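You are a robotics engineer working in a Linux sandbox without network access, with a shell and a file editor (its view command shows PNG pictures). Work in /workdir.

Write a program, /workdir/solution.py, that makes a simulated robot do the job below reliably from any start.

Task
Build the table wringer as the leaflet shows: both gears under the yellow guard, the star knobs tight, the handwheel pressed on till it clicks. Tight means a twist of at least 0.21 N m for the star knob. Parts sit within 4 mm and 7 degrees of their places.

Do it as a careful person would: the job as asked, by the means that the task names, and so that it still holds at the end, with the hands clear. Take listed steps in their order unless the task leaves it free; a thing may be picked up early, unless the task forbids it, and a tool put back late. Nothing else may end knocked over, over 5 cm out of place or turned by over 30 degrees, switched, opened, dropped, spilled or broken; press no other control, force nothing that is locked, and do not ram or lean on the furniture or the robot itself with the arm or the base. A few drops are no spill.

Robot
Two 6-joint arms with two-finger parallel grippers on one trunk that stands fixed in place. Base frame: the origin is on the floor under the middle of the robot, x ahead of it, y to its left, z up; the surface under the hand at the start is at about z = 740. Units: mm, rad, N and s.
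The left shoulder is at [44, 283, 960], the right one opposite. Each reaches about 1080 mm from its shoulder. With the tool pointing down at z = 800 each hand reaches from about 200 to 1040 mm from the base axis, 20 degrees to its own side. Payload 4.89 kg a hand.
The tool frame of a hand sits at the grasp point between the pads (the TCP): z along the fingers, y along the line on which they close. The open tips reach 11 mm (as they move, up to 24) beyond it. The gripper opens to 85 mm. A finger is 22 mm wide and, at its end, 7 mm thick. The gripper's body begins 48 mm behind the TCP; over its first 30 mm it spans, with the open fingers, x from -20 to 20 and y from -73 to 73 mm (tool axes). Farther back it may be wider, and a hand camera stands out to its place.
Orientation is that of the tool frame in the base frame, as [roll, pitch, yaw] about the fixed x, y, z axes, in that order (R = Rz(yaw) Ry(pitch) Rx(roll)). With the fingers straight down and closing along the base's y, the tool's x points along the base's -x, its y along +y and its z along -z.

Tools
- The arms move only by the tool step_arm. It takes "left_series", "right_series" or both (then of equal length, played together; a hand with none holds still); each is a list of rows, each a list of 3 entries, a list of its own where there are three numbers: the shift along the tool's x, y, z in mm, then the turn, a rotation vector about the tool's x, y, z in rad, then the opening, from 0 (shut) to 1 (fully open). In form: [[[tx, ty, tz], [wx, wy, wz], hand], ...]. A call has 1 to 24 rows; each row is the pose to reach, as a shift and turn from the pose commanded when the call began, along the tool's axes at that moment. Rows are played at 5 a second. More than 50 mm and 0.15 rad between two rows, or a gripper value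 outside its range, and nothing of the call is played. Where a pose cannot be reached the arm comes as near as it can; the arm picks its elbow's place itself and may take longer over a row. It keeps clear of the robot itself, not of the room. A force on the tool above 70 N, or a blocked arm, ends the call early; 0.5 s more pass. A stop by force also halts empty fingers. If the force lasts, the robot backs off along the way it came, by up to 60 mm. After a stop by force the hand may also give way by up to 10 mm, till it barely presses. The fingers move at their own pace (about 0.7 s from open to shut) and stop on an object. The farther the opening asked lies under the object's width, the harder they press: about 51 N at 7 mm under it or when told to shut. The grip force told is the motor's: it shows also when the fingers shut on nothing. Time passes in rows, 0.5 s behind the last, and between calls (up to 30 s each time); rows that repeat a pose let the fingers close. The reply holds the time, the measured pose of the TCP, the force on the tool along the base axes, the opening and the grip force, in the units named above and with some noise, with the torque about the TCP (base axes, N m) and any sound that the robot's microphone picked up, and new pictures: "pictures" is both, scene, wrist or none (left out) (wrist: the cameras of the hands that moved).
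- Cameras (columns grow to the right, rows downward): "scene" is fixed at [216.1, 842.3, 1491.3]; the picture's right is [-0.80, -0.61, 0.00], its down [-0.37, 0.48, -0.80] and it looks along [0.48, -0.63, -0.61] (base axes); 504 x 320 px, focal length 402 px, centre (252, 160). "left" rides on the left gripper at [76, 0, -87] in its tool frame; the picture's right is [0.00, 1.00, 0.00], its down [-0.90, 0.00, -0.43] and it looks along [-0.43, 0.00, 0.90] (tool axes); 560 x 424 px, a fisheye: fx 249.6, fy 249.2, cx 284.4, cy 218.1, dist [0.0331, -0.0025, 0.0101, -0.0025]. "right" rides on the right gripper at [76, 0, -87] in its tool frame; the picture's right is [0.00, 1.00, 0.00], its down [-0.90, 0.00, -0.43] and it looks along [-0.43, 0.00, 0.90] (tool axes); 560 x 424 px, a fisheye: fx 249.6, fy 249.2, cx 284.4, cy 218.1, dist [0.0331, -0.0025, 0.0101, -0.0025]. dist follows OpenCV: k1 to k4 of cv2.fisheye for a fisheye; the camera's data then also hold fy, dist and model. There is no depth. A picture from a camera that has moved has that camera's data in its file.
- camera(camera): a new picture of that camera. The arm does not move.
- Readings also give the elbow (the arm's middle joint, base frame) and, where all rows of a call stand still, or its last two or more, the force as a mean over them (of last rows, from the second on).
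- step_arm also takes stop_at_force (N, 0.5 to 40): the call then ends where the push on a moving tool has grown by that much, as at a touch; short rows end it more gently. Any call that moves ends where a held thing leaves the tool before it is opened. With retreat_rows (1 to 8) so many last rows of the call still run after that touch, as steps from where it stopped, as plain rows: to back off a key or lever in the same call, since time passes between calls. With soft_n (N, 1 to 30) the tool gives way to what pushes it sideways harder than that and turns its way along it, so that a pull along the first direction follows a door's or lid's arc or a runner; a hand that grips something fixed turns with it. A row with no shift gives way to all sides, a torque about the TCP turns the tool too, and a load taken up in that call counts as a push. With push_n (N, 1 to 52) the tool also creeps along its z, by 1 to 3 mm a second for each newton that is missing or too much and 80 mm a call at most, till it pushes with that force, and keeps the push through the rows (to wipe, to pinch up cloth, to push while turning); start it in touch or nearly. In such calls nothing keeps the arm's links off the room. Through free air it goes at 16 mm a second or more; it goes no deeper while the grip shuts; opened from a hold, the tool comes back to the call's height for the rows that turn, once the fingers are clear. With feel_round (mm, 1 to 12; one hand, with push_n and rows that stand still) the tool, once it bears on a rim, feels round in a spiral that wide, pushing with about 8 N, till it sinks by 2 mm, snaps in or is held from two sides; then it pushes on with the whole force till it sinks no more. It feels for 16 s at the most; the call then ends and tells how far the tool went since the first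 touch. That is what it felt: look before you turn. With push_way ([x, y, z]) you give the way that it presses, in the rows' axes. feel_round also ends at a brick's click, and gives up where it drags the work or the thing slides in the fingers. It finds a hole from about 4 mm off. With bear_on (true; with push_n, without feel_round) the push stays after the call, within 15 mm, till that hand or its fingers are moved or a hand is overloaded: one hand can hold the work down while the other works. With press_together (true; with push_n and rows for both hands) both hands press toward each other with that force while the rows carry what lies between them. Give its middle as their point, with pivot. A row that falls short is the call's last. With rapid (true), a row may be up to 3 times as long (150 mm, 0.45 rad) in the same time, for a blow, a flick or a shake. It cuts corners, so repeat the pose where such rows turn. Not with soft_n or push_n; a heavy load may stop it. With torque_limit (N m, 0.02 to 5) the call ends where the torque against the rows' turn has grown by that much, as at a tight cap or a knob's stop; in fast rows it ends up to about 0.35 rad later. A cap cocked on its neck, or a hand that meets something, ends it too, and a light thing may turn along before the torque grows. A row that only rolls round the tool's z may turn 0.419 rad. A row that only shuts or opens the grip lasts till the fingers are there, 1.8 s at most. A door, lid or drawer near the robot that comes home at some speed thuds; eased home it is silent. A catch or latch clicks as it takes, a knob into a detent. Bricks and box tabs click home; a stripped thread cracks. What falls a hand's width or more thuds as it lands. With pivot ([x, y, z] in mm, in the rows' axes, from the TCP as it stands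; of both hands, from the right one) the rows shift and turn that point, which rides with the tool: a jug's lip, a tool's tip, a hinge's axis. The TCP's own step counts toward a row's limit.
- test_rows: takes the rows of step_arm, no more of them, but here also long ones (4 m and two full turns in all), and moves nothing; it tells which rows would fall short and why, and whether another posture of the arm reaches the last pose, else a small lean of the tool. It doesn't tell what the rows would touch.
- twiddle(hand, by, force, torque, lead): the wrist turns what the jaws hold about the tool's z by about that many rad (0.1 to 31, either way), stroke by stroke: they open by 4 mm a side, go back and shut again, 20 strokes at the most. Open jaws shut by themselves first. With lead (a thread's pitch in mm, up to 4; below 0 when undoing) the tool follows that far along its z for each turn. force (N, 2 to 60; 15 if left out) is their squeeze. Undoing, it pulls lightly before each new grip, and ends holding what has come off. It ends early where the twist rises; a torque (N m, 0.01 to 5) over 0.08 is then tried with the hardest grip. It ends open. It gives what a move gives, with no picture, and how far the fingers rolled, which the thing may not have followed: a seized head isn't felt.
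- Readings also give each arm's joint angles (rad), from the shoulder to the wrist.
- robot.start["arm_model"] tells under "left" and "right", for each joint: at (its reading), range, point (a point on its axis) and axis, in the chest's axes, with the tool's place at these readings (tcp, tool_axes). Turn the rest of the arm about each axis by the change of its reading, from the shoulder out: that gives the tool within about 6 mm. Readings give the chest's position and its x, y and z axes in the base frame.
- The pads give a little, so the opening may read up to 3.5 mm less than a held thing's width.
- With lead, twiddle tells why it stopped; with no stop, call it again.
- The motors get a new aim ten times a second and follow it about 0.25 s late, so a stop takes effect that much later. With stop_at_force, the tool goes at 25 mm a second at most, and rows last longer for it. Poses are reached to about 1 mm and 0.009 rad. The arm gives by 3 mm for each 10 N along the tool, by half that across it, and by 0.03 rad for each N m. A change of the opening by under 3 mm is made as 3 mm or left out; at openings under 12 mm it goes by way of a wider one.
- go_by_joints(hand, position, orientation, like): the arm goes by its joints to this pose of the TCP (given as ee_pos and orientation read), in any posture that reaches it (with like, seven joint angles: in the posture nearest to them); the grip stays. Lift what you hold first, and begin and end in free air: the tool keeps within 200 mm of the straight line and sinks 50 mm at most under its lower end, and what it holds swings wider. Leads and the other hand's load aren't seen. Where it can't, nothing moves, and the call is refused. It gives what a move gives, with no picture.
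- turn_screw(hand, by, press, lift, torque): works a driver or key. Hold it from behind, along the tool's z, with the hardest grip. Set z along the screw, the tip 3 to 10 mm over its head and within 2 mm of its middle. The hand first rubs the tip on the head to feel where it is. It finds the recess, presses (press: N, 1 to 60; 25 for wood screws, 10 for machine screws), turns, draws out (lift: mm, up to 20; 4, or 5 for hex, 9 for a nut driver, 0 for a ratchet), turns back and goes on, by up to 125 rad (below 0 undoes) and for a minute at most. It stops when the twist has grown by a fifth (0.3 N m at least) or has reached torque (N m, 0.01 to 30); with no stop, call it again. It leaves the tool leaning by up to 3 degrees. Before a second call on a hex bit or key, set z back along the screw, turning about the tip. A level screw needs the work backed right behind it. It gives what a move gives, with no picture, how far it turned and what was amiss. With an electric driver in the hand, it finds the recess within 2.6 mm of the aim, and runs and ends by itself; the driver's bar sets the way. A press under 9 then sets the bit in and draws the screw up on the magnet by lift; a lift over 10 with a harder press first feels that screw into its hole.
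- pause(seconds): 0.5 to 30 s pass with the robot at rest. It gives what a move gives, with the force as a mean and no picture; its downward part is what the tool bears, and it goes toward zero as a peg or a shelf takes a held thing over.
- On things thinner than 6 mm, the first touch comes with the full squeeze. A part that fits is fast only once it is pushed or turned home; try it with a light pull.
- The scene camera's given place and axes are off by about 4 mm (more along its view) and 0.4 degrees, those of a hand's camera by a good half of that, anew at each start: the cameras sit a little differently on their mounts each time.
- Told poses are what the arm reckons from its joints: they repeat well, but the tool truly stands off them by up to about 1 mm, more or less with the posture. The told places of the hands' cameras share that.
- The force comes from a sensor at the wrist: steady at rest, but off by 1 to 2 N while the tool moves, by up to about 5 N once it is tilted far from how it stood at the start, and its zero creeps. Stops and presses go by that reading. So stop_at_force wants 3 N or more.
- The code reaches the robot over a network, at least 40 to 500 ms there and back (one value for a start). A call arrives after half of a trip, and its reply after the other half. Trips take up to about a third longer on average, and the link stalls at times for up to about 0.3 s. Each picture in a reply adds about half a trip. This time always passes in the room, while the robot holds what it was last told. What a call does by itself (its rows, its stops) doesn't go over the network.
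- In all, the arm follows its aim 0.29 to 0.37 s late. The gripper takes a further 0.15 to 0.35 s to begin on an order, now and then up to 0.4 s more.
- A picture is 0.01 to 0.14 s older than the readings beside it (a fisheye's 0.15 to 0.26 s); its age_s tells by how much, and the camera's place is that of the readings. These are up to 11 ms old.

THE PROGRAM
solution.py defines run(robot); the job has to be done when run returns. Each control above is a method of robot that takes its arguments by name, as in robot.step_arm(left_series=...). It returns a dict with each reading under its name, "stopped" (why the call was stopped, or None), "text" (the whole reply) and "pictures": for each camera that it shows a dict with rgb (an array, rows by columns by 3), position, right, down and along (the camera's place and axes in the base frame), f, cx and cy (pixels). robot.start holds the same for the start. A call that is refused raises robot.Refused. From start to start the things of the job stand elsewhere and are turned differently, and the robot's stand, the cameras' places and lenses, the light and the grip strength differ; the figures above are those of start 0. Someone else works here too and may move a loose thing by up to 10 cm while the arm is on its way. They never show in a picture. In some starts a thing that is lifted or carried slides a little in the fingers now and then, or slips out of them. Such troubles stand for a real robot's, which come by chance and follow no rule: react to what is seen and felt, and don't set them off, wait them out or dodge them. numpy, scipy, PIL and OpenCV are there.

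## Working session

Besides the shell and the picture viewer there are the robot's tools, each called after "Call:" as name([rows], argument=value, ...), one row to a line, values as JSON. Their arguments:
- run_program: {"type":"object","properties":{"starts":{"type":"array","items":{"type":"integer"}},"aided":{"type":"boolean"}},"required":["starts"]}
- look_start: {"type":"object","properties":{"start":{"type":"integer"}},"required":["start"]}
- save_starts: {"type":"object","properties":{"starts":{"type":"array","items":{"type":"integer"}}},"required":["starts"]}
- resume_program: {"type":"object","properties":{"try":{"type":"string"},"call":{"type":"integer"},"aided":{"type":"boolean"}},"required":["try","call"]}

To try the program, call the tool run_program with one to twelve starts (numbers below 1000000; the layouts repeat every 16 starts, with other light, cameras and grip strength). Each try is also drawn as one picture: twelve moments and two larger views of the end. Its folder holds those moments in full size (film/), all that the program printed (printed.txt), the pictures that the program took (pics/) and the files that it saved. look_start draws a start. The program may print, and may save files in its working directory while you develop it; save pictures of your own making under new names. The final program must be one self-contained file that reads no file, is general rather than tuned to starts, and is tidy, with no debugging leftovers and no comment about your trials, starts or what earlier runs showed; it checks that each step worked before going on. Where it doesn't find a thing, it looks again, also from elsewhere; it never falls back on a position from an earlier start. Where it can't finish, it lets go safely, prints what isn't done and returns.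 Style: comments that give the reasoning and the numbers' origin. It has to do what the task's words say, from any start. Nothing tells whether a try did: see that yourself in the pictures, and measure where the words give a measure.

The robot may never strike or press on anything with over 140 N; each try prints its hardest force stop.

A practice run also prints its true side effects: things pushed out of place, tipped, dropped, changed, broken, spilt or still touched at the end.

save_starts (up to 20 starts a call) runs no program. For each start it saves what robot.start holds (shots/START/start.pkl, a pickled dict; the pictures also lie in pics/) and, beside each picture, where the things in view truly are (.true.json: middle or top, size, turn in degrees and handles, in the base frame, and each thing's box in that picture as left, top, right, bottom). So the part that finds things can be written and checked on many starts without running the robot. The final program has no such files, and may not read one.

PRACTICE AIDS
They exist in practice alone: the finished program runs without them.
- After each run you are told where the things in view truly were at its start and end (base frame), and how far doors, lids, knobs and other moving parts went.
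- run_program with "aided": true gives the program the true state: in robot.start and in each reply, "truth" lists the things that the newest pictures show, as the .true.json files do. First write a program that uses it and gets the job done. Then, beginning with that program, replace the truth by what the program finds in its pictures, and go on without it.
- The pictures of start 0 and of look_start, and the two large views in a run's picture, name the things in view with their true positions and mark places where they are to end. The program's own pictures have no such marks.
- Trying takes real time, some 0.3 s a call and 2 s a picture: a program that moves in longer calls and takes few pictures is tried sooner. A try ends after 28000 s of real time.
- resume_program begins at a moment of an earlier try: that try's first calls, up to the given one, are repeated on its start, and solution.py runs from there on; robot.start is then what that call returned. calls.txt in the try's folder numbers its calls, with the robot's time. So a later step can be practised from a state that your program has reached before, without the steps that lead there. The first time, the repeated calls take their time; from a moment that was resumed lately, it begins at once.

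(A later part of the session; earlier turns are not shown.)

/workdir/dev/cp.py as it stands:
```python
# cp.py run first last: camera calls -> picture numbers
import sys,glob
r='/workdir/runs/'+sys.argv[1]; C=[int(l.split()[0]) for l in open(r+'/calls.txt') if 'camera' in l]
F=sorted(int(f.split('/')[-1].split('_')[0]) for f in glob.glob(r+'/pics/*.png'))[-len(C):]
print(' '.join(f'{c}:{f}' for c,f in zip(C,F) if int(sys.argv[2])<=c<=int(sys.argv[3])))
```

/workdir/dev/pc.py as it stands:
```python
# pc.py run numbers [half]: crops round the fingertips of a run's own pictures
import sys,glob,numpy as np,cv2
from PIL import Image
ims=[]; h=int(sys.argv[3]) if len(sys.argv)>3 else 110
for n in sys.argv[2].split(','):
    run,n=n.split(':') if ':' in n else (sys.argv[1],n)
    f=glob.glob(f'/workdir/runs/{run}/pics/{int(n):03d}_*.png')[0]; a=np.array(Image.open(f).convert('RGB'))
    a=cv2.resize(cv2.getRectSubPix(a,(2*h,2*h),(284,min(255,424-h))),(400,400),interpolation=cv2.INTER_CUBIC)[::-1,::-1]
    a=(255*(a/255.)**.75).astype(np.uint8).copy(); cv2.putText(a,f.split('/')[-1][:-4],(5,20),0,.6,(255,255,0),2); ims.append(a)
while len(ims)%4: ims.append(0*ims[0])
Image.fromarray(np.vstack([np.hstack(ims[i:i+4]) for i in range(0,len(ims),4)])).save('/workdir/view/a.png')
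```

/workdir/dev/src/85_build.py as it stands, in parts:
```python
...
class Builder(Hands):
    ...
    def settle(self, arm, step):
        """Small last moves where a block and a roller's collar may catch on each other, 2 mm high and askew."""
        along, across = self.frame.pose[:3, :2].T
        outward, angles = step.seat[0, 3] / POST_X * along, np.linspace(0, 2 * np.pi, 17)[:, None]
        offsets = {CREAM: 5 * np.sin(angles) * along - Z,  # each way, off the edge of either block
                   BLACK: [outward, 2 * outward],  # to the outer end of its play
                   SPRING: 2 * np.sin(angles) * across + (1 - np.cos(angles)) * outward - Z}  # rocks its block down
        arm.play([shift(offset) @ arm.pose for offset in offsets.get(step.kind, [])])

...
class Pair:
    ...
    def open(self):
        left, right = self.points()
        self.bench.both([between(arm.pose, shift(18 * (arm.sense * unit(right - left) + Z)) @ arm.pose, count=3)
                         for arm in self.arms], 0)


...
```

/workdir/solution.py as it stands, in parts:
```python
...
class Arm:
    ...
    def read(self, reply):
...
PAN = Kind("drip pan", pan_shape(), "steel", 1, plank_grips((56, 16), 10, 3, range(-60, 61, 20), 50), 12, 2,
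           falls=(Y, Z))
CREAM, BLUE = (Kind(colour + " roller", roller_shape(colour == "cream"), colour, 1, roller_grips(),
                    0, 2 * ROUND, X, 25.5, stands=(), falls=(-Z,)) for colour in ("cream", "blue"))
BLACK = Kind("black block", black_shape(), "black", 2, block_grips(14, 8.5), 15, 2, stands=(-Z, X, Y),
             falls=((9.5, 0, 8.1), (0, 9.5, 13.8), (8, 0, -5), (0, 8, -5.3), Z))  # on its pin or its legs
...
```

```bash
cd /workdir/dev; cp -r src src_v067; cat ed.py; cat > e.py <<'E'
import re
p='src/85_build.py'; s=open(p).read()
a='''        """Small last moves where a block and a roller's collar may catch on each other, 2 mm high and askew."""
'''
b='''        """Small last moves for parts that may catch on an edge and stay 2 or 3 mm high and askew."""
'''
assert a in s; s=s.replace(a,b)
a='''        offsets = {CREAM: 5 * np.sin(angles) * along - Z,  # each way, off the edge of either block
                   BLACK: [outward, 2 * outward],  # to the outer end of its play
'''
b='''        offsets = {PAN: 3 * np.sin(angles) * along - Z,  # each way, off the rib at either end of its seat
                   CREAM: 5 * np.sin(angles) * along - Z,  # each way, off the edge of either block
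                   BLACK: [outward, 2 * outward],  # off the roller's collar, to the outer end of its play
'''
assert a in s; s=s.replace(a,b); open(p,'w').write(s)
E
python e.py; ./build.sh; sed -n 2470,2715p ../solution.py
```

```text
def sub(p,a,b):
    p='/workdir/dev/'+p; s=open(p).read(); assert s.count(a)>=1,(p,a); open(p,'w').write(s.replace(a,b))
def cut(p,a,b,new):
    p='/workdir/dev/'+p; s=open(p).read(); i=s.index(a); j=s.index(b,i); open(p,'w').write(s[:i]+new+s[j:])
BASE,SHAPES,HAND,VIEW,ARM,PARTS,SEARCH,ROOM,BENCH,HANDS,BUILD=['src/'+n+'.py' for n in '10_base 20_shapes 30_hand 40_view 50_arm 60_parts 65_search 70_room 75_bench 80_handling 85_build'.split()]
2715 ../solution.py
        def cost(pose, hold, height):
            tools = np.vstack([way_through(height * Z), way_through(20 * (arm.sense * pose[:3, 0] + Z))]) @ pose @ hold
            if effort(arm, tools) == np.inf:
                return np.inf
            return effort(arm, tools) + nearness(self.gaps(arm, arm.joints(tools), 0, self.loose(BOARD), alone=True))

        holds, prices = pinches(arm.sense, far)
        prices += [cost(seat, hold, (OVER_KNOBS if far else OVER_PINS) - LEG_TOP) for hold in holds]
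        costs = np.array([[price + cost(spot, hold, 60) if price < np.inf else price
                           for hold, price in zip(holds, prices)] for spot in spots])
        return holds[costs.argmin(1)], costs.min(1)

    def lay_on_rest(self, seat, far):
        """Brings a board to the rollers' rest, now empty, where both hands get at its ends."""
        rest = square(self.rest.pose)
        for board in self.loose(BOARD):  # an earlier try may have left one there
            x, y, z = carry(inv(rest), board.pose[:3, 3])
            if (abs(x) < 30 and abs(y) < 45 and abs(z - RIB_TOP) < 3 and board.pose[2, 2] > 0.998
                    and all(self.pinch_for(arm, [square(board.pose)], seat, far)[1] < np.inf for arm in self.arms)):
                return board
        # A board lies firmly on two neighbouring ribs of each rail; these pairs are 32.5 mm apart.
        spots = np.array([rest @ shift(0, (a + b) / 2, RIB_TOP) @ turn(np.arctan2(b - a, 138) * Z) @ shift(along * X)
                          for a, b in itertools.product((-32.5, 0, 32.5), repeat=2) for along in (-22, 0, 22)])
        prices = (norm(spots[:, :3, 3] - rest[:3, 3]) / 100
                  + sum(self.pinch_for(arm, spots, seat, far)[1] for arm in self.arms))
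        move = self.fetch(BOARD, (spots[:, None] @ BOARD.copies).reshape(-1, 4, 4), np.repeat(prices, 2), UP)
        self.set_down(move.arm, move.goal)
        return move.part

    def fit_board(self, far):
        seat = square(self.frame.pose) @ shift(0, LEG_Y if far else -LEG_Y, LEG_TOP)
        if self.fell_into_place(BOARD, inv(self.frame.pose) @ seat @ BOARD.copies):
            return
        board = self.lay_on_rest(seat, far)
        board.pose = square(board.pose)
        board.hints = [board.pose, seat]
        holds = [self.pinch_for(arm, [board.pose], seat, far)[0][0] for arm in self.arms]
        seat, height = inv(self.frame.pose) @ seat, OVER_KNOBS if far else OVER_PINS
        for arm, hold in sorted(zip(self.arms, holds), key=lambda pair: pair[0].pose[2, 3]):
            arm.asked = 0
            self.travel(arm, board.pose @ shift(arm.sense * 20, 0, 20) @ hold)
        board.pose, found = fit(board.shape, board.pose, [arm.look() for arm in self.arms],
                                [3, 3, 1, 0.002, 0.002, 0.03], (8, 6, 4, 3, 2, 1.5), self.besides(board))
        if found < LIKELY:
            raise Trouble("the feed board is not where it was put")
        pair = Pair(self, board, holds)
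        try:
            pair.close()
            pair.carry(self.frame.pose @ seat @ shift(0, 2 if far else -2, 32), height)
            pair.thread(seat)
        except Trouble:
            pair.put_back(height)
            raise
        finally:
            pair.open()
        self.check_seat(board, seat, [arm.look() for arm in self.arms])
        for arm in self.arms:
            self.park(arm)

    # ---- the handwheel

    def hang_wheel(self):
        """Slides the wheel onto its shaft; turned by 50 degrees or so, the hand clears the post."""
        out = self.frame.pose[:3, 0]
        if self.fell_into_place(WHEEL, WHEEL_SEATS):
            return
        move = self.fetch(WHEEL, self.frame.pose @ WHEEL_SEATS, 0, way_through(45 * out))
        place = inv(self.frame.pose) @ move.goal
        move.part.hints.append(move.goal)
        for arm in self.arms:
            arm.clicks = 0
        self.enter(move.arm, place, 28 * out, 17 * out, slack=4)
        self.let_go(move.arm)
        self.check_seat(move.part, place, [move.arm.look()])

    def touch(self, arm, point, end):
        """Brings an arm's shut fingertips, along the frame's x, against a point at one end of it."""
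        out = end * self.frame.pose[:3, 0]
        tools = shift(12 * out) @ self.frame.pose @ poke(point, end)
        _, tool = self.access(arm, None, Grip(np.eye(4)), tools, 0, way_through(30 * out))
        if tool is None:
            raise Trouble("the hands cannot get at both ends of the frame")
        arm.asked = 0
        self.travel(arm, shift(30 * out) @ tool)
        arm.line(tool)
        if arm.line(shift(-18 * out) @ tool, 4, stop_at_force=5):
            arm.line(shift(30 * out) @ tool)
            raise Trouble("the fingertips did not meet the wringer")

    def press_wheel(self):
        """One hand backs the frame, which would slide at about 40 N; the other presses on the hub."""
        out = self.frame.pose[:3, 0]
        backing, pressing = self.arms if out[1] < 0 else self.arms[::-1]
        if any(arm.clicks for arm in self.arms):
            return
        self.park(backing)
        self.touch(pressing, carry(WHEEL_SEAT, 6.7 * X), 1)
        try:
            self.touch(backing, (-157.5, 0, 32), -1)
            for force in (16, 23, 30, 37, 44, 51):
                pressing.push(-out, force)
                if pressing.clicks:
                    return
            raise Trouble("the handwheel does not click")
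        finally:
            for arm, end in (pressing, 1), (backing, -1):
                arm.line(shift(40 * end * out) @ arm.pose)

    # ---- all of it

    def attempt(self, job):
        """Does one step.  After a mishap it frees the hands, looks over the table and tries again."""
        self.tried.clear()
        for number in range(14):  # a fallen part may need several grips, and can slip from each
            try:
                if number:
                    self.free_hands()
                    if self.area:
                        self.recheck()
                job()
                return True
            except Exception as trouble:  # a refused call too; whatever it was, the hands are freed next
                print("Trouble:", trouble)
        return False

    def jobs(self):
        return ([("finding the parts", self.survey), ("placing the frame", self.bring_frame)]
                + [(step.kind.name, functools.partial(self.insert, step)) for step in STEPS]
                + [(step.kind.name, functools.partial(self.fit_knob, step)) for step in KNOB_STEPS]
                + [("far feed board", functools.partial(self.fit_board, True)),
                   ("near feed board", functools.partial(self.fit_board, False)),
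                   ("handwheel", self.hang_wheel), ("pressing the handwheel on", self.press_wheel)])


class Pair:
    """Both hands, with a board between their shut fingertips."""

    def __init__(self, bench, board, holds):
        self.bench, self.arms, self.board = bench, bench.arms, board
        self.start, self.holds = board.pose, holds
        self.in_hands = [inv(hold) for hold in holds]
        self.holes = [arm.sense * LEG_X * X for arm in self.arms]

    def points(self):
        """Where the board's two holes are, each by the reckoning of the arm next to it."""
        return np.array([carry(arm.pose @ in_hand, hole)
                         for arm, in_hand, hole in zip(self.arms, self.in_hands, self.holes)])

    def pressing(self):
        left, right = self.points()
        return norm(right - left) > 2 * LEG_X - 10 and all(
            arm.sense * arm.force @ unit(right - left) > 3 for arm in self.arms)

    def press(self, ways):
        self.bench.both(ways, 0, press_together=True, push_n=18)

    def close(self):
        self.bench.both([between(arm.pose, self.start @ shift(arm.sense * 6 * X) @ hold, count=3)
                         for arm, hold in zip(self.arms, self.holds)], 0)
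        for _ in range(2):  # a call closes the hands by some 7 mm each
            self.press([[arm.pose] * 2 for arm in self.arms])
        if not self.pressing():
            raise Trouble("the hands did not meet the feed board")
        excess = norm(np.subtract(*self.points())) - 2 * LEG_X  # by so much the fingertips' model is off
        self.in_hands = [in_hand @ shift(-arm.sense * excess / 2 * X) for arm, in_hand in zip(self.arms, self.in_hands)]

    def move(self, targets, step=12.0):
        """Takes the two holes to two points, with the hands moving as one body."""
        now = self.points()
        start = shift(now.mean(0))
        end = shift(targets.mean(0)) @ turn(np.cross(unit(now[1] - now[0]), unit(targets[1] - targets[0])))
        lengthwise = abs((targets - now).mean(0) @ unit(now[1] - now[0]))  # slowly, or the squeeze falters
        count = max(len(between(start, end, step, 0.04)), round(lengthwise / 3.5))
        if count > 19:  # too long for one call
            self.move((now + targets) / 2, step)
            self.move(targets, step)
            return
        way = np.array([start @ untwist(twist(inv(start) @ end) * share)  # eased, or one hand runs ahead
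                        for share in np.sin(np.arange(1, count + 1) / count * np.pi / 2) ** 2])
        self.press([np.vstack([way, [end]]) @ inv(start) @ arm.pose for arm in self.arms])
        self.board.pose = self.arms[0].pose @ self.in_hands[0]
        if not self.pressing():
            raise Trouble("the feed board fell from between the hands")

    def carry(self, goal, height):
        """Up to a height over the table, across, and down to a pose."""
        targets = carry(goal, np.array(self.holes))
        for points in self.points(), targets:
            self.move(np.c_[points[:, :2], [TABLE + height] * 2])
            self.sight()
        self.move(targets)

    def sight(self):
        """Measures, for each hand, how the board lies before it; gives the pictures."""
        views, others = [arm.look() for arm in self.arms], self.bench.besides(self.board)
        for i, (arm, view) in enumerate(zip(self.arms, views)):
            guess = arm.pose @ self.in_hands[i]
            pose, found = fit(self.board.shape, guess, [view], [1.5, 1.5, 1.5, 0.05, 0.02, 0.02],
                              (6, 4, 3, 2, 1.5), others, axes=guess @ shift(arm.sense * 90, 0, 4))
            if found >= PRESENT:
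                self.in_hands[i], self.board.pose = inv(arm.pose) @ pose, pose
        return views

    def thread(self, seat):
        """Lowers the board over the pins of its two legs.  An end that lands on its pin is aimed anew."""
        # A hole has 1 mm of play.  Crosswise comes first, since the cameras look that way and tell it worst.
        nudges = 1.4 * np.array([0 * X, Y, -Y, 2 * Y, -2 * Y, X, -X])
        misses = np.zeros(2, int)
        while misses.max() < len(nudges):
            aims, pins = nudges[misses], []
            aims[:, 0] = nudges[misses.max(), 0]  # lengthwise the ends can only go together
            for view, hole, aim in zip(self.sight(), self.holes, aims):
                self.bench.sight_frame([view])
                pins.append(carry(self.bench.frame.pose @ seat, hole + aim))
            pins = np.array(pins)
            self.move(pins + 16 * Z)
            self.move(pins + 14 * Z)  # the pins stand 11 mm high
            before = [arm.force[2] for arm in self.arms]
            self.move(pins + 7 * Z, 3)
            landed = [arm.force[2] - zero >= 4 for arm, zero in zip(self.arms, before)]
            if not any(landed):
                self.move(pins - Z, 3)
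                return
            misses += landed
            self.move(pins + 32 * Z)
        raise Trouble("the feed board does not go over its pins")

    def put_back(self, height):
        if self.pressing():
            self.carry(self.start, height)
        self.board.pose = self.start

    def open(self):
        left, right = self.points()
        self.bench.both([between(arm.pose, shift(18 * (arm.sense * unit(right - left) + Z)) @ arm.pose, count=3)
                         for arm in self.arms], 0)


def run(robot):
    builder = Builder(robot)
    jobs = builder.jobs()
    while jobs and builder.attempt(jobs[0][1]):
        print("Done:", jobs.pop(0)[0])
    builder.attempt(builder.free_hands)
    if jobs:
        print("Not done:", ", ".join(name for name, _ in jobs))
```

```bash
cd /workdir/dev; sed -n 490,600p ../runs/067_start142/calls.txt | awk '{printf "%s:%s:%s  ",$1,$2,substr($4,1,3); if(NF>4){for(i=5;i<=NF;i++)printf "%s ",$i}}'; echo; python cp.py 067_start142 490 600
```

```text
490:1256.2:ste  491:1258.3:ste  492:1260.0:ste  493:1260.5:cam  494:1261.3:cam  495:1265.5:ste  496:1269.0:ste  497:1272.0:ste  498:1272.5:cam  499:1274.3:ste  500:1276.4:ste  501:1278.3:ste  502:1279.9:ste  503:1298.9:ste  504:1302.4:ste  505:1302.9:cam  506:1305.0:ste  507:1306.4:ste  508:1308.5:ste  509:1326.2:ste  510:1327.8:ste  511:1328.4:cam  512:1330.7:ste  513:1332.1:ste  514:1332.6:cam  515:1335.7:ste  516:1337.1:ste  517:1339.0:ste  518:1356.8:ste  519:1358.3:ste  520:1358.9:cam  521:1361.0:ste  522:1362.3:ste  523:1362.8:cam  524:1365.9:ste  525:1367.3:ste  526:1369.3:ste  527:1387.1:ste  528:1388.7:ste  529:1389.2:cam  530:1391.3:ste  531:1426.5:ste  532:1430.7:ste  533:1432.9:ste  534:1434.6:ste  535:1436.5:ste  536:1439.2:ste  537:1443.0:ste  538:1443.5:cam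  539:1447.7:ste  540:1448.3:cam  541:1452.2:ste  542:1455.9:ste  543:1456.4:cam  544:1459.7:ste  545:1460.2:cam  546:1466.8:ste  547:1467.2:cam  548:1469.7:ste  549:1470.2:cam  550:1473.2:ste  551:1478.1:ste  552:1478.6:cam  553:1510.5:ste  554:1511.0:cam  555:1513.0:ste  556:1515.2:ste  557:1517.3:ste  558:1518.9:ste  559:1528.9:ste  560:1531.1:ste  561:1536.3:ste  562:1537.8:ste  563:1538.3:cam  564:1539.1:cam  565:1541.1:ste  566:1543.3:ste  567:1545.2:ste  568:1547.0:ste  569:1549.1:ste  570:1552.3:ste  571:1555.1:ste  572:1555.5:cam  573:1557.7:ste  574:1559.1:ste  575:1561.1:ste  576:1563.1:ste  577:1565.0:ste  578:1565.6:cam  579:1571.2:ste  580:1576.0:ste  581:1577.5:ste  582:1579.5:ste  583:1584.1:ste  584:1585.6:ste  585:1587.8:ste  586:1590.0:ste  587:1592.0:ste  588:1594.4:ste  589:1596.1:ste  590:1597.8:ste  591:1602.5:ste  592:1607.2:ste  
493:547 494:548 498:552 505:559 511:566 514:569 520:575 523:578 529:584 538:594 540:596 543:599 545:601 547:603 549:605 552:608 554:611 563:620 564:621 572:629 578:635
```

```bash
cd /workdir/dev; python pc.py 067_start142 552,559,566,569,578,584,608,611,620,621,629,635 130; python cp.py 067_start146 480 511;  python cp.py 067_start151 480 511; grep -n -B2 -A14 "^WHEEL\b\|^WHEEL_SEAT\b\|^WHEEL =" src/*.py | head -90; grep -n -A28 "def sight_load" src/*.py; grep -n -A18 "def has_turned" src/*.py; grep -n -A16 "def sight_frame" src/*.py
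```

```text
482:533 489:541 495:547
481:530 488:538 494:544
src/60_parts.py-223-             plank_grips((58, 8), 4, -0.5, (0,), 1) + grips(Y, (0, 0, 4), 58, 1, cost=1), 7, 2, rest=12.0,
src/60_parts.py-224-             falls=(Y, Z))
src/60_parts.py:225:WHEEL = Kind("handwheel", wheel_shape(), "red", 1, wheel_grips(), 0, rest=53.0,
src/60_parts.py-226-             stands=(-X,), falls=[(87, -34, 0)] + [carry(turn(i * 30 * DEG * X), Z) for i in range(12)])
src/60_parts.py:227:WHEEL.twins = [turn(np.pi * side * Z) @ turn(i * 20 * DEG * X) for side in (0, 1) for i in range(18)]
--
src/85_build.py-15-KNOB_STEPS = [Step(KNOB, shift(s * POST_X, -s * STUD_Y, 162), 30) for s in BOTH]
src/85_build.py-16-PAN_PLAY = 13.0  # from an end of the seated pan to the post
src/85_build.py:17:WHEEL_SEAT = shift(149.5, 0, 65)  # against its catch; the click takes it 1.5 mm farther
src/85_build.py-18-WHEEL_SEATS = np.array([WHEEL_SEAT @ turn(angle * DEG * X) for angle in range(0, 360, 10)])
src/85_build.py-19-
src/85_build.py-20-STROKE = 120 * DEG  # of the hand round a stud
src/85_build.py-21-PITCH, THREAD = 1.0, 5.5  # the knob goes down 1 mm a turn, and so far in all
src/85_build.py-22-TWIST = 0.36  # N m; 0.21 is asked for, and the wrist's reading is good to about 0.05
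src/85_build.py-23-OVER_KNOBS, OVER_PINS = 205.0, 110.0  # heights at which the far and the near board are carried
src/85_build.py-24-
src/85_build.py-25-
src/85_build.py-26-def pinches(end, far):
src/85_build.py-27-    """Poses, in a board's frame, of a hand whose shut fingertips press on one end; and prices.
src/85_build.py-28-
src/85_build.py-29-    A hand that grips a board has no room beside the rollers.  Leaning outward, these pass the
src/85_build.py-30-    posts.  They reach farther leaning back toward the robot, and farther still swung round
src/85_build.py-31-    toward it, but then only the near corner of the tips touches.
src/75_bench.py:230:    def sight_load(self, arm, view):
src/75_bench.py-231-        """Measures how the part sits between the pads; it may have slid down them.
src/75_bench.py-232-
src/75_bench.py-233-        One camera cannot tell distance well, so other ways of moving are all but ruled out.
src/75_bench.py-234-        """
src/75_bench.py-235-        part, closing = arm.load, arm.pose[:3, 1]
src/75_bench.py-236-        pads, level = shift(carry(arm.pose, 12 * Z)), unit(np.cross(closing, Z + 1e-3))
src/75_bench.py-237-        pads[:3, :3] = np.c_[level, closing, np.cross(level, closing)]
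src/75_bench.py-238-        merit, swing = judge(part.kind, [view], self.besides(part)), min(0.04, 4 / part.shape.size.max())
src/75_bench.py-239-        still = fit(part.shape, part.pose, [view], [1, 0.3, 1, 0.003, 0.02, 0.005], (5, 3, 2, 1.5), axes=pads)
src/75_bench.py-240-        slid = max((fit(part.shape, pads @ shift(z * Z) @ turn(i * swing * Y) @ inv(pads) @ part.pose, [view],
src/75_bench.py-241-                        [1, 0.3, 2, 0.003, swing / 2, 0.005], (5, 3, 2, 1.5), axes=pads)
src/75_bench.py-242-                    for z in (-12, -8, -4, 0, 4) for i in (-1, 0, 1)), key=merit)
src/75_bench.py-243-        part.pose, found = slid if merit(slid) > merit(still) + 0.15 else still
src/75_bench.py-244-        arm.in_hand = inv(arm.pose) @ part.pose
src/75_bench.py-245-        if found < ABSENT:
src/75_bench.py-246-            raise Trouble(f"the {part.kind.name} does not sit in the hand as it should")
src/75_bench.py-247-
src/75_bench.py-248-    def has_turned(self, arm):
src/75_bench.py-249-        """Whether a part that met a rim has turned between the pads; if so, measures how far."""
src/75_bench.py-250-        part, view, pads = arm.load, arm.look(), arm.pose @ shift(12 * Z)
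src/75_bench.py-251-        merit = judge(part.kind, [view], self.besides(part))
src/75_bench.py-252-        step = min(0.12, 15 / part.shape.size.max())  # rad; about as far as one fit can follow
src/75_bench.py-253-        fits = [fit(part.shape, pads @ turn(angle * Y) @ inv(pads) @ part.pose, [view],
src/75_bench.py-254-                    [2, 0.3, 2, 0.003, step / 2, 0.005], (8, 6, 4, 3, 2, 1.5), axes=pads)
src/75_bench.py-255-                for angle in np.r_[0, -1:1:step]]
src/75_bench.py-256-        best = max(fits, key=merit)
src/75_bench.py-257-        pose, found = best if merit(best) > merit(fits[0]) + 0.15 else fits[0]
src/75_bench.py-258-        if found < PRESENT or norm(twist(inv(part.pose) @ pose)[3:]) < step:
src/75_bench.py:248:    def has_turned(self, arm):
src/75_bench.py-249-        """Whether a part that met a rim has turned between the pads; if so, measures how far."""
src/75_bench.py-250-        part, view, pads = arm.load, arm.look(), arm.pose @ shift(12 * Z)
src/75_bench.py-251-        merit = judge(part.kind, [view], self.besides(part))
src/75_bench.py-252-        step = min(0.12, 15 / part.shape.size.max())  # rad; about as far as one fit can follow
src/75_bench.py-253-        fits = [fit(part.shape, pads @ turn(angle * Y) @ inv(pads) @ part.pose, [view],
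src/75_bench.py-254-                    [2, 0.3, 2, 0.003, step / 2, 0.005], (8, 6, 4, 3, 2, 1.5), axes=pads)
src/75_bench.py-255-                for angle in np.r_[0, -1:1:step]]
src/75_bench.py-256-        best = max(fits, key=merit)
src/75_bench.py-257-        pose, found = best if merit(best) > merit(fits[0]) + 0.15 else fits[0]
src/75_bench.py-258-        if found < PRESENT or norm(twist(inv(part.pose) @ pose)[3:]) < step:
src/75_bench.py-259-            return False
src/75_bench.py-260-        part.pose, arm.in_hand = pose, inv(arm.pose) @ pose
src/75_bench.py-261-        return True
src/75_bench.py-262-
src/75_bench.py-263-
src/75_bench.py-264-def stand(shape, parts):
src/75_bench.py-265-    """The stand on which parts were laid out: midway under them, and turned like them."""
src/75_bench.py-266-    x, y, _ = np.mean([part.pose[:3, 3] for part in parts], 0)
src/75_bench.py:214:    def sight_frame(self, views):
src/75_bench.py-215-        """Measures the frame anew.  Seen from where the hand works, the arm's own errors drop out."""
src/75_bench.py-216-        last = on_table(*self.frame.pose[:2, 3], yaw_of(self.frame.pose))
src/75_bench.py-217-
src/75_bench.py-218-        def measure(offset):
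src/75_bench.py-219-            return fit(FRAME.shape, last @ shift(offset), views, [2, 2, 0.3, 0.001, 0.001, 0.01],
src/75_bench.py-220-                       (6, 5, 3, 2, 1.5), self.besides(self.frame))
src/75_bench.py-221-
src/75_bench.py-222-        pose, found = measure(0 * X)
src/75_bench.py-223-        if found < SURE:  # it may have been pushed farther than the fit looks
src/75_bench.py-224-            pose, found = max([(pose, found)] + [measure(far * way) for far in (-16, -7, 7, 16) for way in (X, Y)],
src/75_bench.py-225-                              key=lambda result: result[1])
src/75_bench.py-226-        if found < PRESENT:
src/75_bench.py-227-            raise Trouble("the frame is not where it was")
src/75_bench.py-228-        self.place_frame(pose)
src/75_bench.py-229-
src/75_bench.py-230-    def sight_load(self, arm, view):
```

View /workdir/view/a.png

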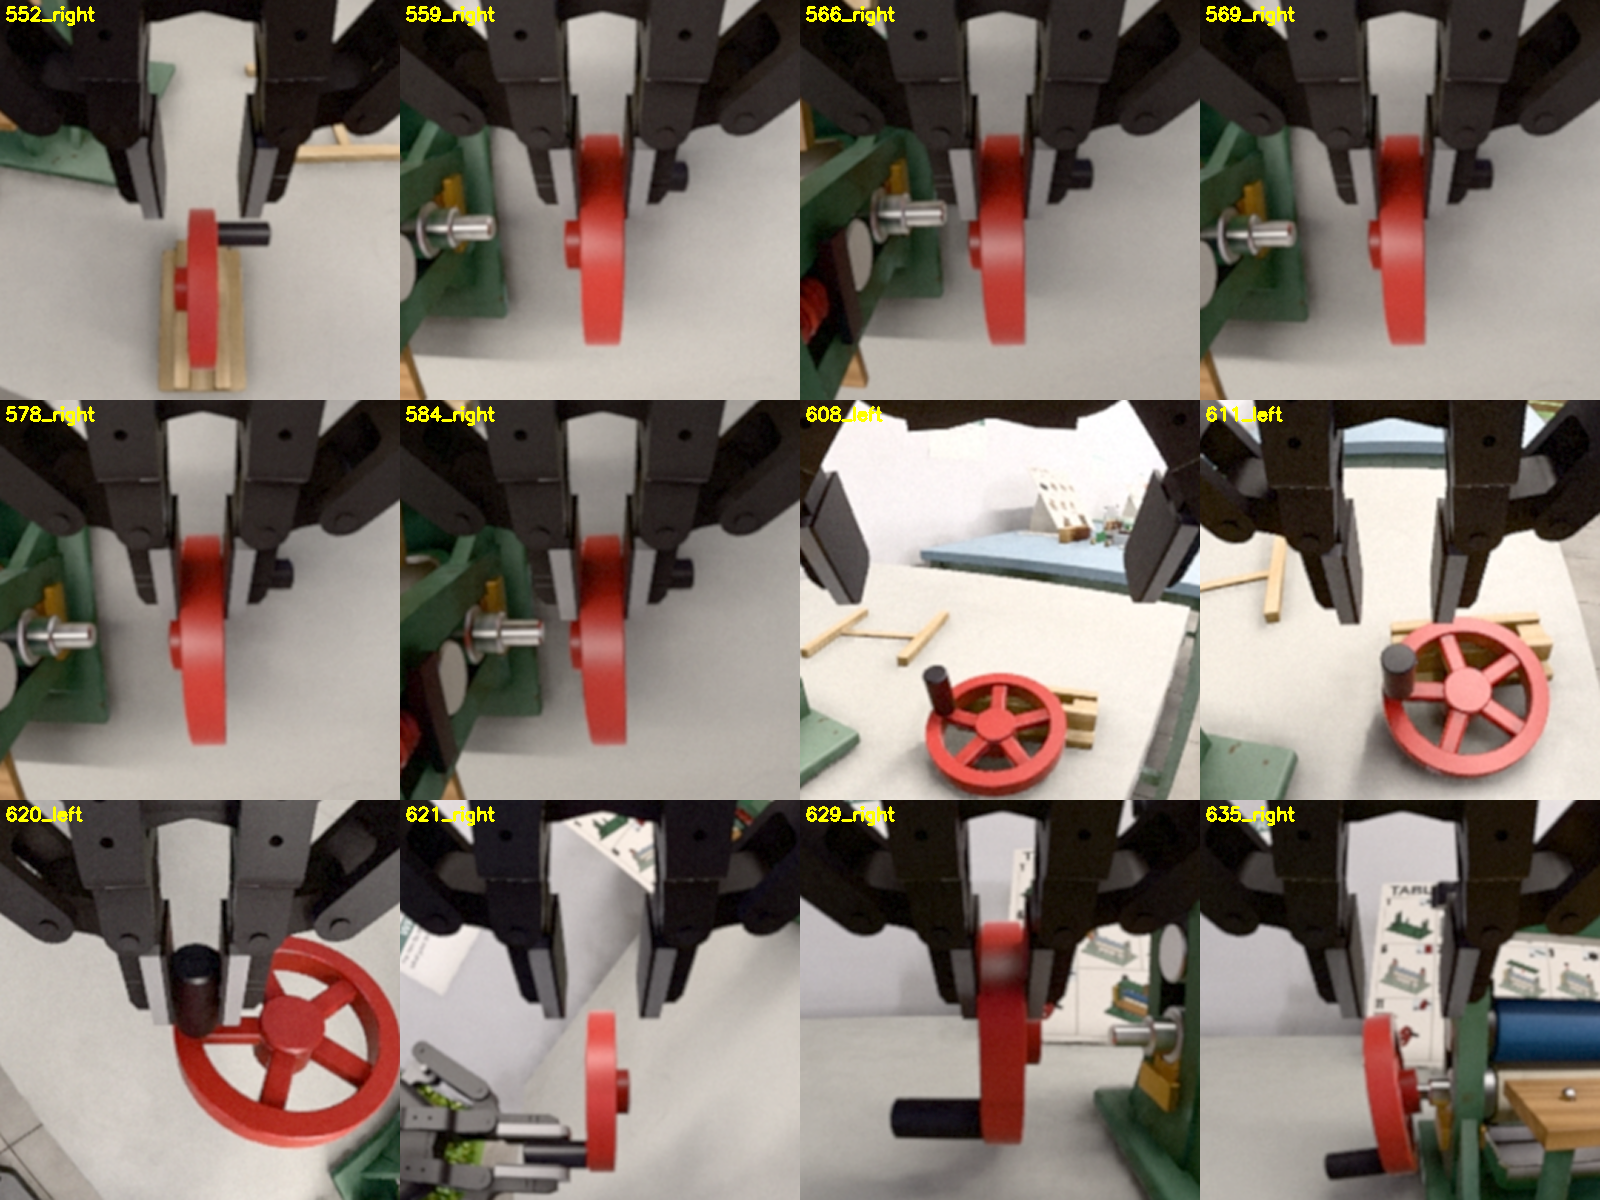

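```bash
cd /workdir/dev; grep -n -A42 "^class View" src/40_view.py; grep -n -A50 "^def fit(" src/40_view.py; grep -A16 "^def wheel_grips" src/60_parts.py; grep -A26 "^def judge" src/*.py | cut -d- -f2-; cat ../runs/067_start142/pics/559_right.json | tr -d ' \n'
```

```text
15:class View:
16-    """One picture of a hand's fisheye camera, with what is needed to measure in it."""
17-
18-    def __init__(self, picture, arm):
19-        self.arm, self.rgb = arm, np.asarray(picture["rgb"])
20-        self.told = np.eye(4)
21-        u, _, v = np.linalg.svd(np.array([picture[k] for k in ("right", "down", "along")]).T)
22-        self.told[:3, :3], self.told[:3, 3] = u @ v, picture["position"]
23-        self.tool, self.opening = arm.pose, arm.opening
24-        self.focal = np.array([picture["f"], picture["fy"]])
25-        self.centre = np.array([picture["cx"], picture["cy"]])
26-        self.bend = np.r_[np.array(picture["dist"])[::-1], 1]
27-        self.smooth = cv2.GaussianBlur(self.rgb.astype(np.float32), (0, 0), 0.7)
28-
29-    @property
30-    def pose(self):
31-        return self.told @ self.arm.mount
32-
33-    @property
34-    def eye(self):
35-        return self.pose[:3, 3]
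36-
37-    def pixels(self, points):
38-        seen = carry(inv(self.pose), points)
39-        off = norm(seen[..., :2]) + 1e-9
40-        angle = np.minimum(np.arctan2(off, seen[..., 2]), 1.5)  # the lens ends well before
41-        bent = angle * np.polyval(self.bend, angle ** 2)
42-        return self.centre + self.focal * seen[..., :2] * (bent / off)[..., None]
43-
44-    @functools.cached_property
45-    def clear(self):
46-        """Mask of the pixels that show the room: inside the lens circle and off the fingers."""
47-        mask = np.zeros(self.rgb.shape[:2], np.uint8)
48-        cv2.circle(mask, tuple(self.centre.astype(int).tolist()), int(self.focal[0] * 1.1), 1, -1)
49-        mask[:4] = mask[-4:] = mask[:, :4] = mask[:, -4:] = 0
50-        palm = ((0, -60), (0, -90), 14, 20)
51-        for (a, b, radius, width), s in itertools.product(
52-                finger_links(self.opening) + [palm, ((15, -62), (30, -90), 13, 20)], BOTH):
53-            ends = np.linspace(a, b, 4)
54-            for pair in zip(ends, ends[1:]):
55-                corners = np.array([(i * width, s * (y + j * radius), z + k * radius)
56-                                    for y, z in pair for i in BOTH for j in BOTH for k in BOTH])
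57-                hull = cv2.convexHull(self.pixels(carry(self.tool, corners)).astype(np.int32))
185:def fit(shape, pose, views, doubt, reaches=(6, 4, 2.5, 1.5), screens=(), axes=None, mount=False):
186-    """Moves a shape till its edges lie on those of the pictures.
187-
188-    `doubt` is how far off the pose may be: three shifts and three turns, along and about
189-    `axes` (else the base's axes through the shape).  With `mount`, the place of the
190-    camera on the hand is fitted too.  Gives the pose and the share of edges found.
191-    """
192-    if axes is None:
193-        axes = shift(carry(pose, shape.middle))
194-    mount_doubt = [2.5] * 3 + [0.005] * 3  # from the robot's description
195-    scale = np.r_[doubt, mount_doubt] if mount else np.array(doubt, float)
196-    moved, found = np.zeros(len(scale)), 0.0
197-    if mount:
198-        moved[6:] = twist(views[0].arm.mount) / scale[6:]
199-    start = inv(axes) @ pose
200-    for number, reach in enumerate(reaches):
201-        if number % 2 == 0:
202-            seen = [visible_edges(shape, pose, view, screens) for view in views]
203-        rows = []
204-        for view, indices in zip(views, seen):
205-            if len(indices) < 5:
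206-                continue
207-            points, offsets, share, weight, pull = edge_offsets(shape, pose, view, indices, reach)
208-            columns = []
209-            for frame, sign in [(axes, 1), (view.pose, -1)][:1 + mount]:
210-                local = sign * pull @ frame[:3, :3]
211-                columns += [local, np.cross(carry(inv(frame), points), local)]
212-            rows.append(np.column_stack([offsets, share, weight] + columns))
213-        if not rows:
214-            return pose, 0.0
215-        rows = np.vstack(rows)
216-        offsets, share, weight, slopes = rows[:, 0], rows[:, 1], rows[:, 2], rows[:, 3:] * scale
217-        step = np.zeros(len(scale))
218-        for _ in range(8):  # least squares, with less and less say for edges that do not fit
219-            miss = offsets - slopes @ step
220-            weighted = slopes.T * (0.5 * share * weight / (1 + (4 * miss / reach) ** 2))
221-            step = np.linalg.solve(weighted @ slopes + np.eye(len(scale)),
222-                                   weighted @ offsets - moved)
223-        moved += step
224-        pose = axes @ untwist(moved[:6] * scale[:6]) @ start
225-        if mount:
226-            views[0].arm.mount = untwist(moved[6:] * scale[6:])
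227-        found = np.average(np.sqrt(weight) * (np.abs(miss) < 1), weights=share + 1e-9)
228-    return pose, found
229-
def wheel_grips():
    """By the rim, best at the top as it is laid out; by the handle or the hub, if it has fallen flat."""
    found = [grip.moved(turn(angle * DEG * X), min(3, abs(angle) / 40)) for angle in range(-40, 221, 20)
             for grip in grips(X, (0, 0, 36), 13.4, 25, [0])]
    for angle in np.arange(0, 180, 20) * DEG:
        found += [grip.moved(shift(28, 36, -2) @ turn(angle * X) @ turn(np.pi / 2 * Y), 3)
                  for grip in grips(Y, (0, 0, 0), 13, -14, range(-50, 51, 25), fits=False)]
        found += [grip.moved(turn(angle * X) @ turn(-np.pi / 2 * Y), 3)
                  for grip in grips(Y, (0, 0, 11), 25, 7.3, (-15, 0, 15), fits=False)]
    return found


class Kind:
    """What all parts of one sort share.

    `stands` and `falls` name directions of the part that may point down: with the first it can be
    put on the table, best of all with the very first; with the others it may happen to land.
src/65_search.py:def judge(kind, views, known):
    """A function that rates the result of a fit from 0 to 1, by edges and by colour alike.

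    The colour counts as far as there is more of it just inside the outline than just outside.
    """
    if kind.colour == "steel":
        return lambda result: result[1]
    masks = []
    for view, colour in itertools.product(views, kind.colours):
        own = unexplained(colour, view, known) > 0
        masks.append((view, colour, own, (view.clear > 0) & (own | ~view.coloured(colour))))

    def merit(result):
        part, inside, outside = Part(kind, result[0]), [[0]], [[0]]
        bands = {view: view.outlined([part], 4, known) for view in views}
        for view, colour, own, telling in masks:
            band = bands[view] & telling
            inside.append(own[band & view.covered([part], 0, colour)])
            outside.append(own[band & view.covered([part], 5, colour) & ~view.covered([part], 0)])
        return (result[1] + np.concatenate(inside).mean() - np.concatenate(outside).mean()) / 2

    return merit


def tangent_planes(kind, cloud, view, known):
    """Planes (outward normal, offset) through the eye that touch a part's patch of colour."""
    middle, half = cloud.mean(0), norm(kind.shape.size) * 0.75
{"position":[783.0,168.0,950.6],"right":[0.0123,-0.9999,-0.0032],"down":[-0.9078,-0.0099,-0.4191],"along":[0.419,0.0081,-0.9079],"f":249.6,"cx":284.4,"cy":218.1,"fy":249.2,"dist":[0.0331,-0.0025,0.0101,-0.0025],"model":"fisheye","age_s":0.228}
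```

```bash
cd /workdir/dev; sed -n 1,51p src/80_handling.py; grep -A32 "def free_hands" src/80_handling.py; python pc.py 059_start135 658,665,668,677,683,067_start146:541,067_start151:538,067_start146:533 130
```

```text
# ---------------------------------------------------------------- taking and leaving parts

class Hands(Bench):
    """Takes parts up and puts them down."""

    def take(self, move):
        """Grips a part and lifts it."""
        arm, part = move.arm, move.part
        part.hints = [part.pose]  # till it is safely put down again
        self.park(self.other(arm))
        self.grasp(move, [arm], [3, 3, 0.3, 0.001, 0.001, 0.05])
        part.taken_from = part.pose
        if not arm.line(shift(self.lift(part) * Z) @ arm.pose):
            raise Trouble(f"the {part.kind.name} did not come up with the hand")

    def hand_over(self, move):
        """Passes a part from hand to hand, which can also turn it over."""
        self.take(move)
        self.travel(move.arm, move.goal @ inv(move.arm.in_hand))
        self.grasp(move.onward, self.arms, [2, 2, 2, 0.03, 0.03, 0.03])
        self.let_go(move.arm)
        self.park(move.arm)

    def grasp(self, move, looking, doubt):
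        """Grips a part after a last look at it."""
        arm, part, grip = move.arm, move.part, move.grip
        self.tried[arm, grip] += 0.5
        arm.asked = min(FULL_OPENING, grip.opening)
        self.travel(arm, arm.behind(part.pose @ move.tool))
        pose, found = fit(part.shape, part.pose, [arm.look() for arm in looking], doubt,
                          (8, 6, 4, 3, 2, 1.5), self.besides(part))
        if found < PRESENT or norm(pose[:3, 3] - part.pose[:3, 3]) > 8:
            raise Trouble(f"the {part.kind.name} is not where it was")
        part.pose, tool = pose, pose @ move.tool
        arm.line(tool @ shift(-25 * Z))
        arm.line(tool, stop_at_force=10)
        if norm(arm.pose[:3, 3] - tool[:3, 3]) > 4:
            arm.line(arm.behind(tool))
            raise Trouble(f"the fingers met something at the {part.kind.name}")
        arm.grip(grip.width - 8)  # that far under the width they press with their whole force
        if not arm.holds() or abs(arm.opening - grip.width) > 5:
            arm.grip(grip.opening)
            arm.line(arm.behind(tool))
            raise Trouble(f"the fingers missed the {part.kind.name}")
        # The pads centre and align the part; only the tool's error along them stays.
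        error = twist(inv(tool) @ arm.pose) * [1, 0, 1, 0, 1, 0]
        arm.load = part
        arm.in_hand = inv(grip.pose @ untwist(error)) @ part.kind.swing(grip) @ grip.pose @ inv(move.tool)

    def free_hands(self):
        """Puts away whatever is still held, and gets both arms out of the way."""
        for arm in sorted(self.arms, key=lambda arm: arm.load is None):
            part = arm.load
            if part and arm.holds():
                self.put_away(arm)
                part.hints.insert(0, part.pose)
            elif part:  # it fell from about here
                part.hints.insert(0, shift((TABLE - part.shape.underside(part.pose)) * Z) @ part.pose)
            if part:
                self.let_go(arm)
                part.pose = part.hints[0]
            self.park(arm)
```

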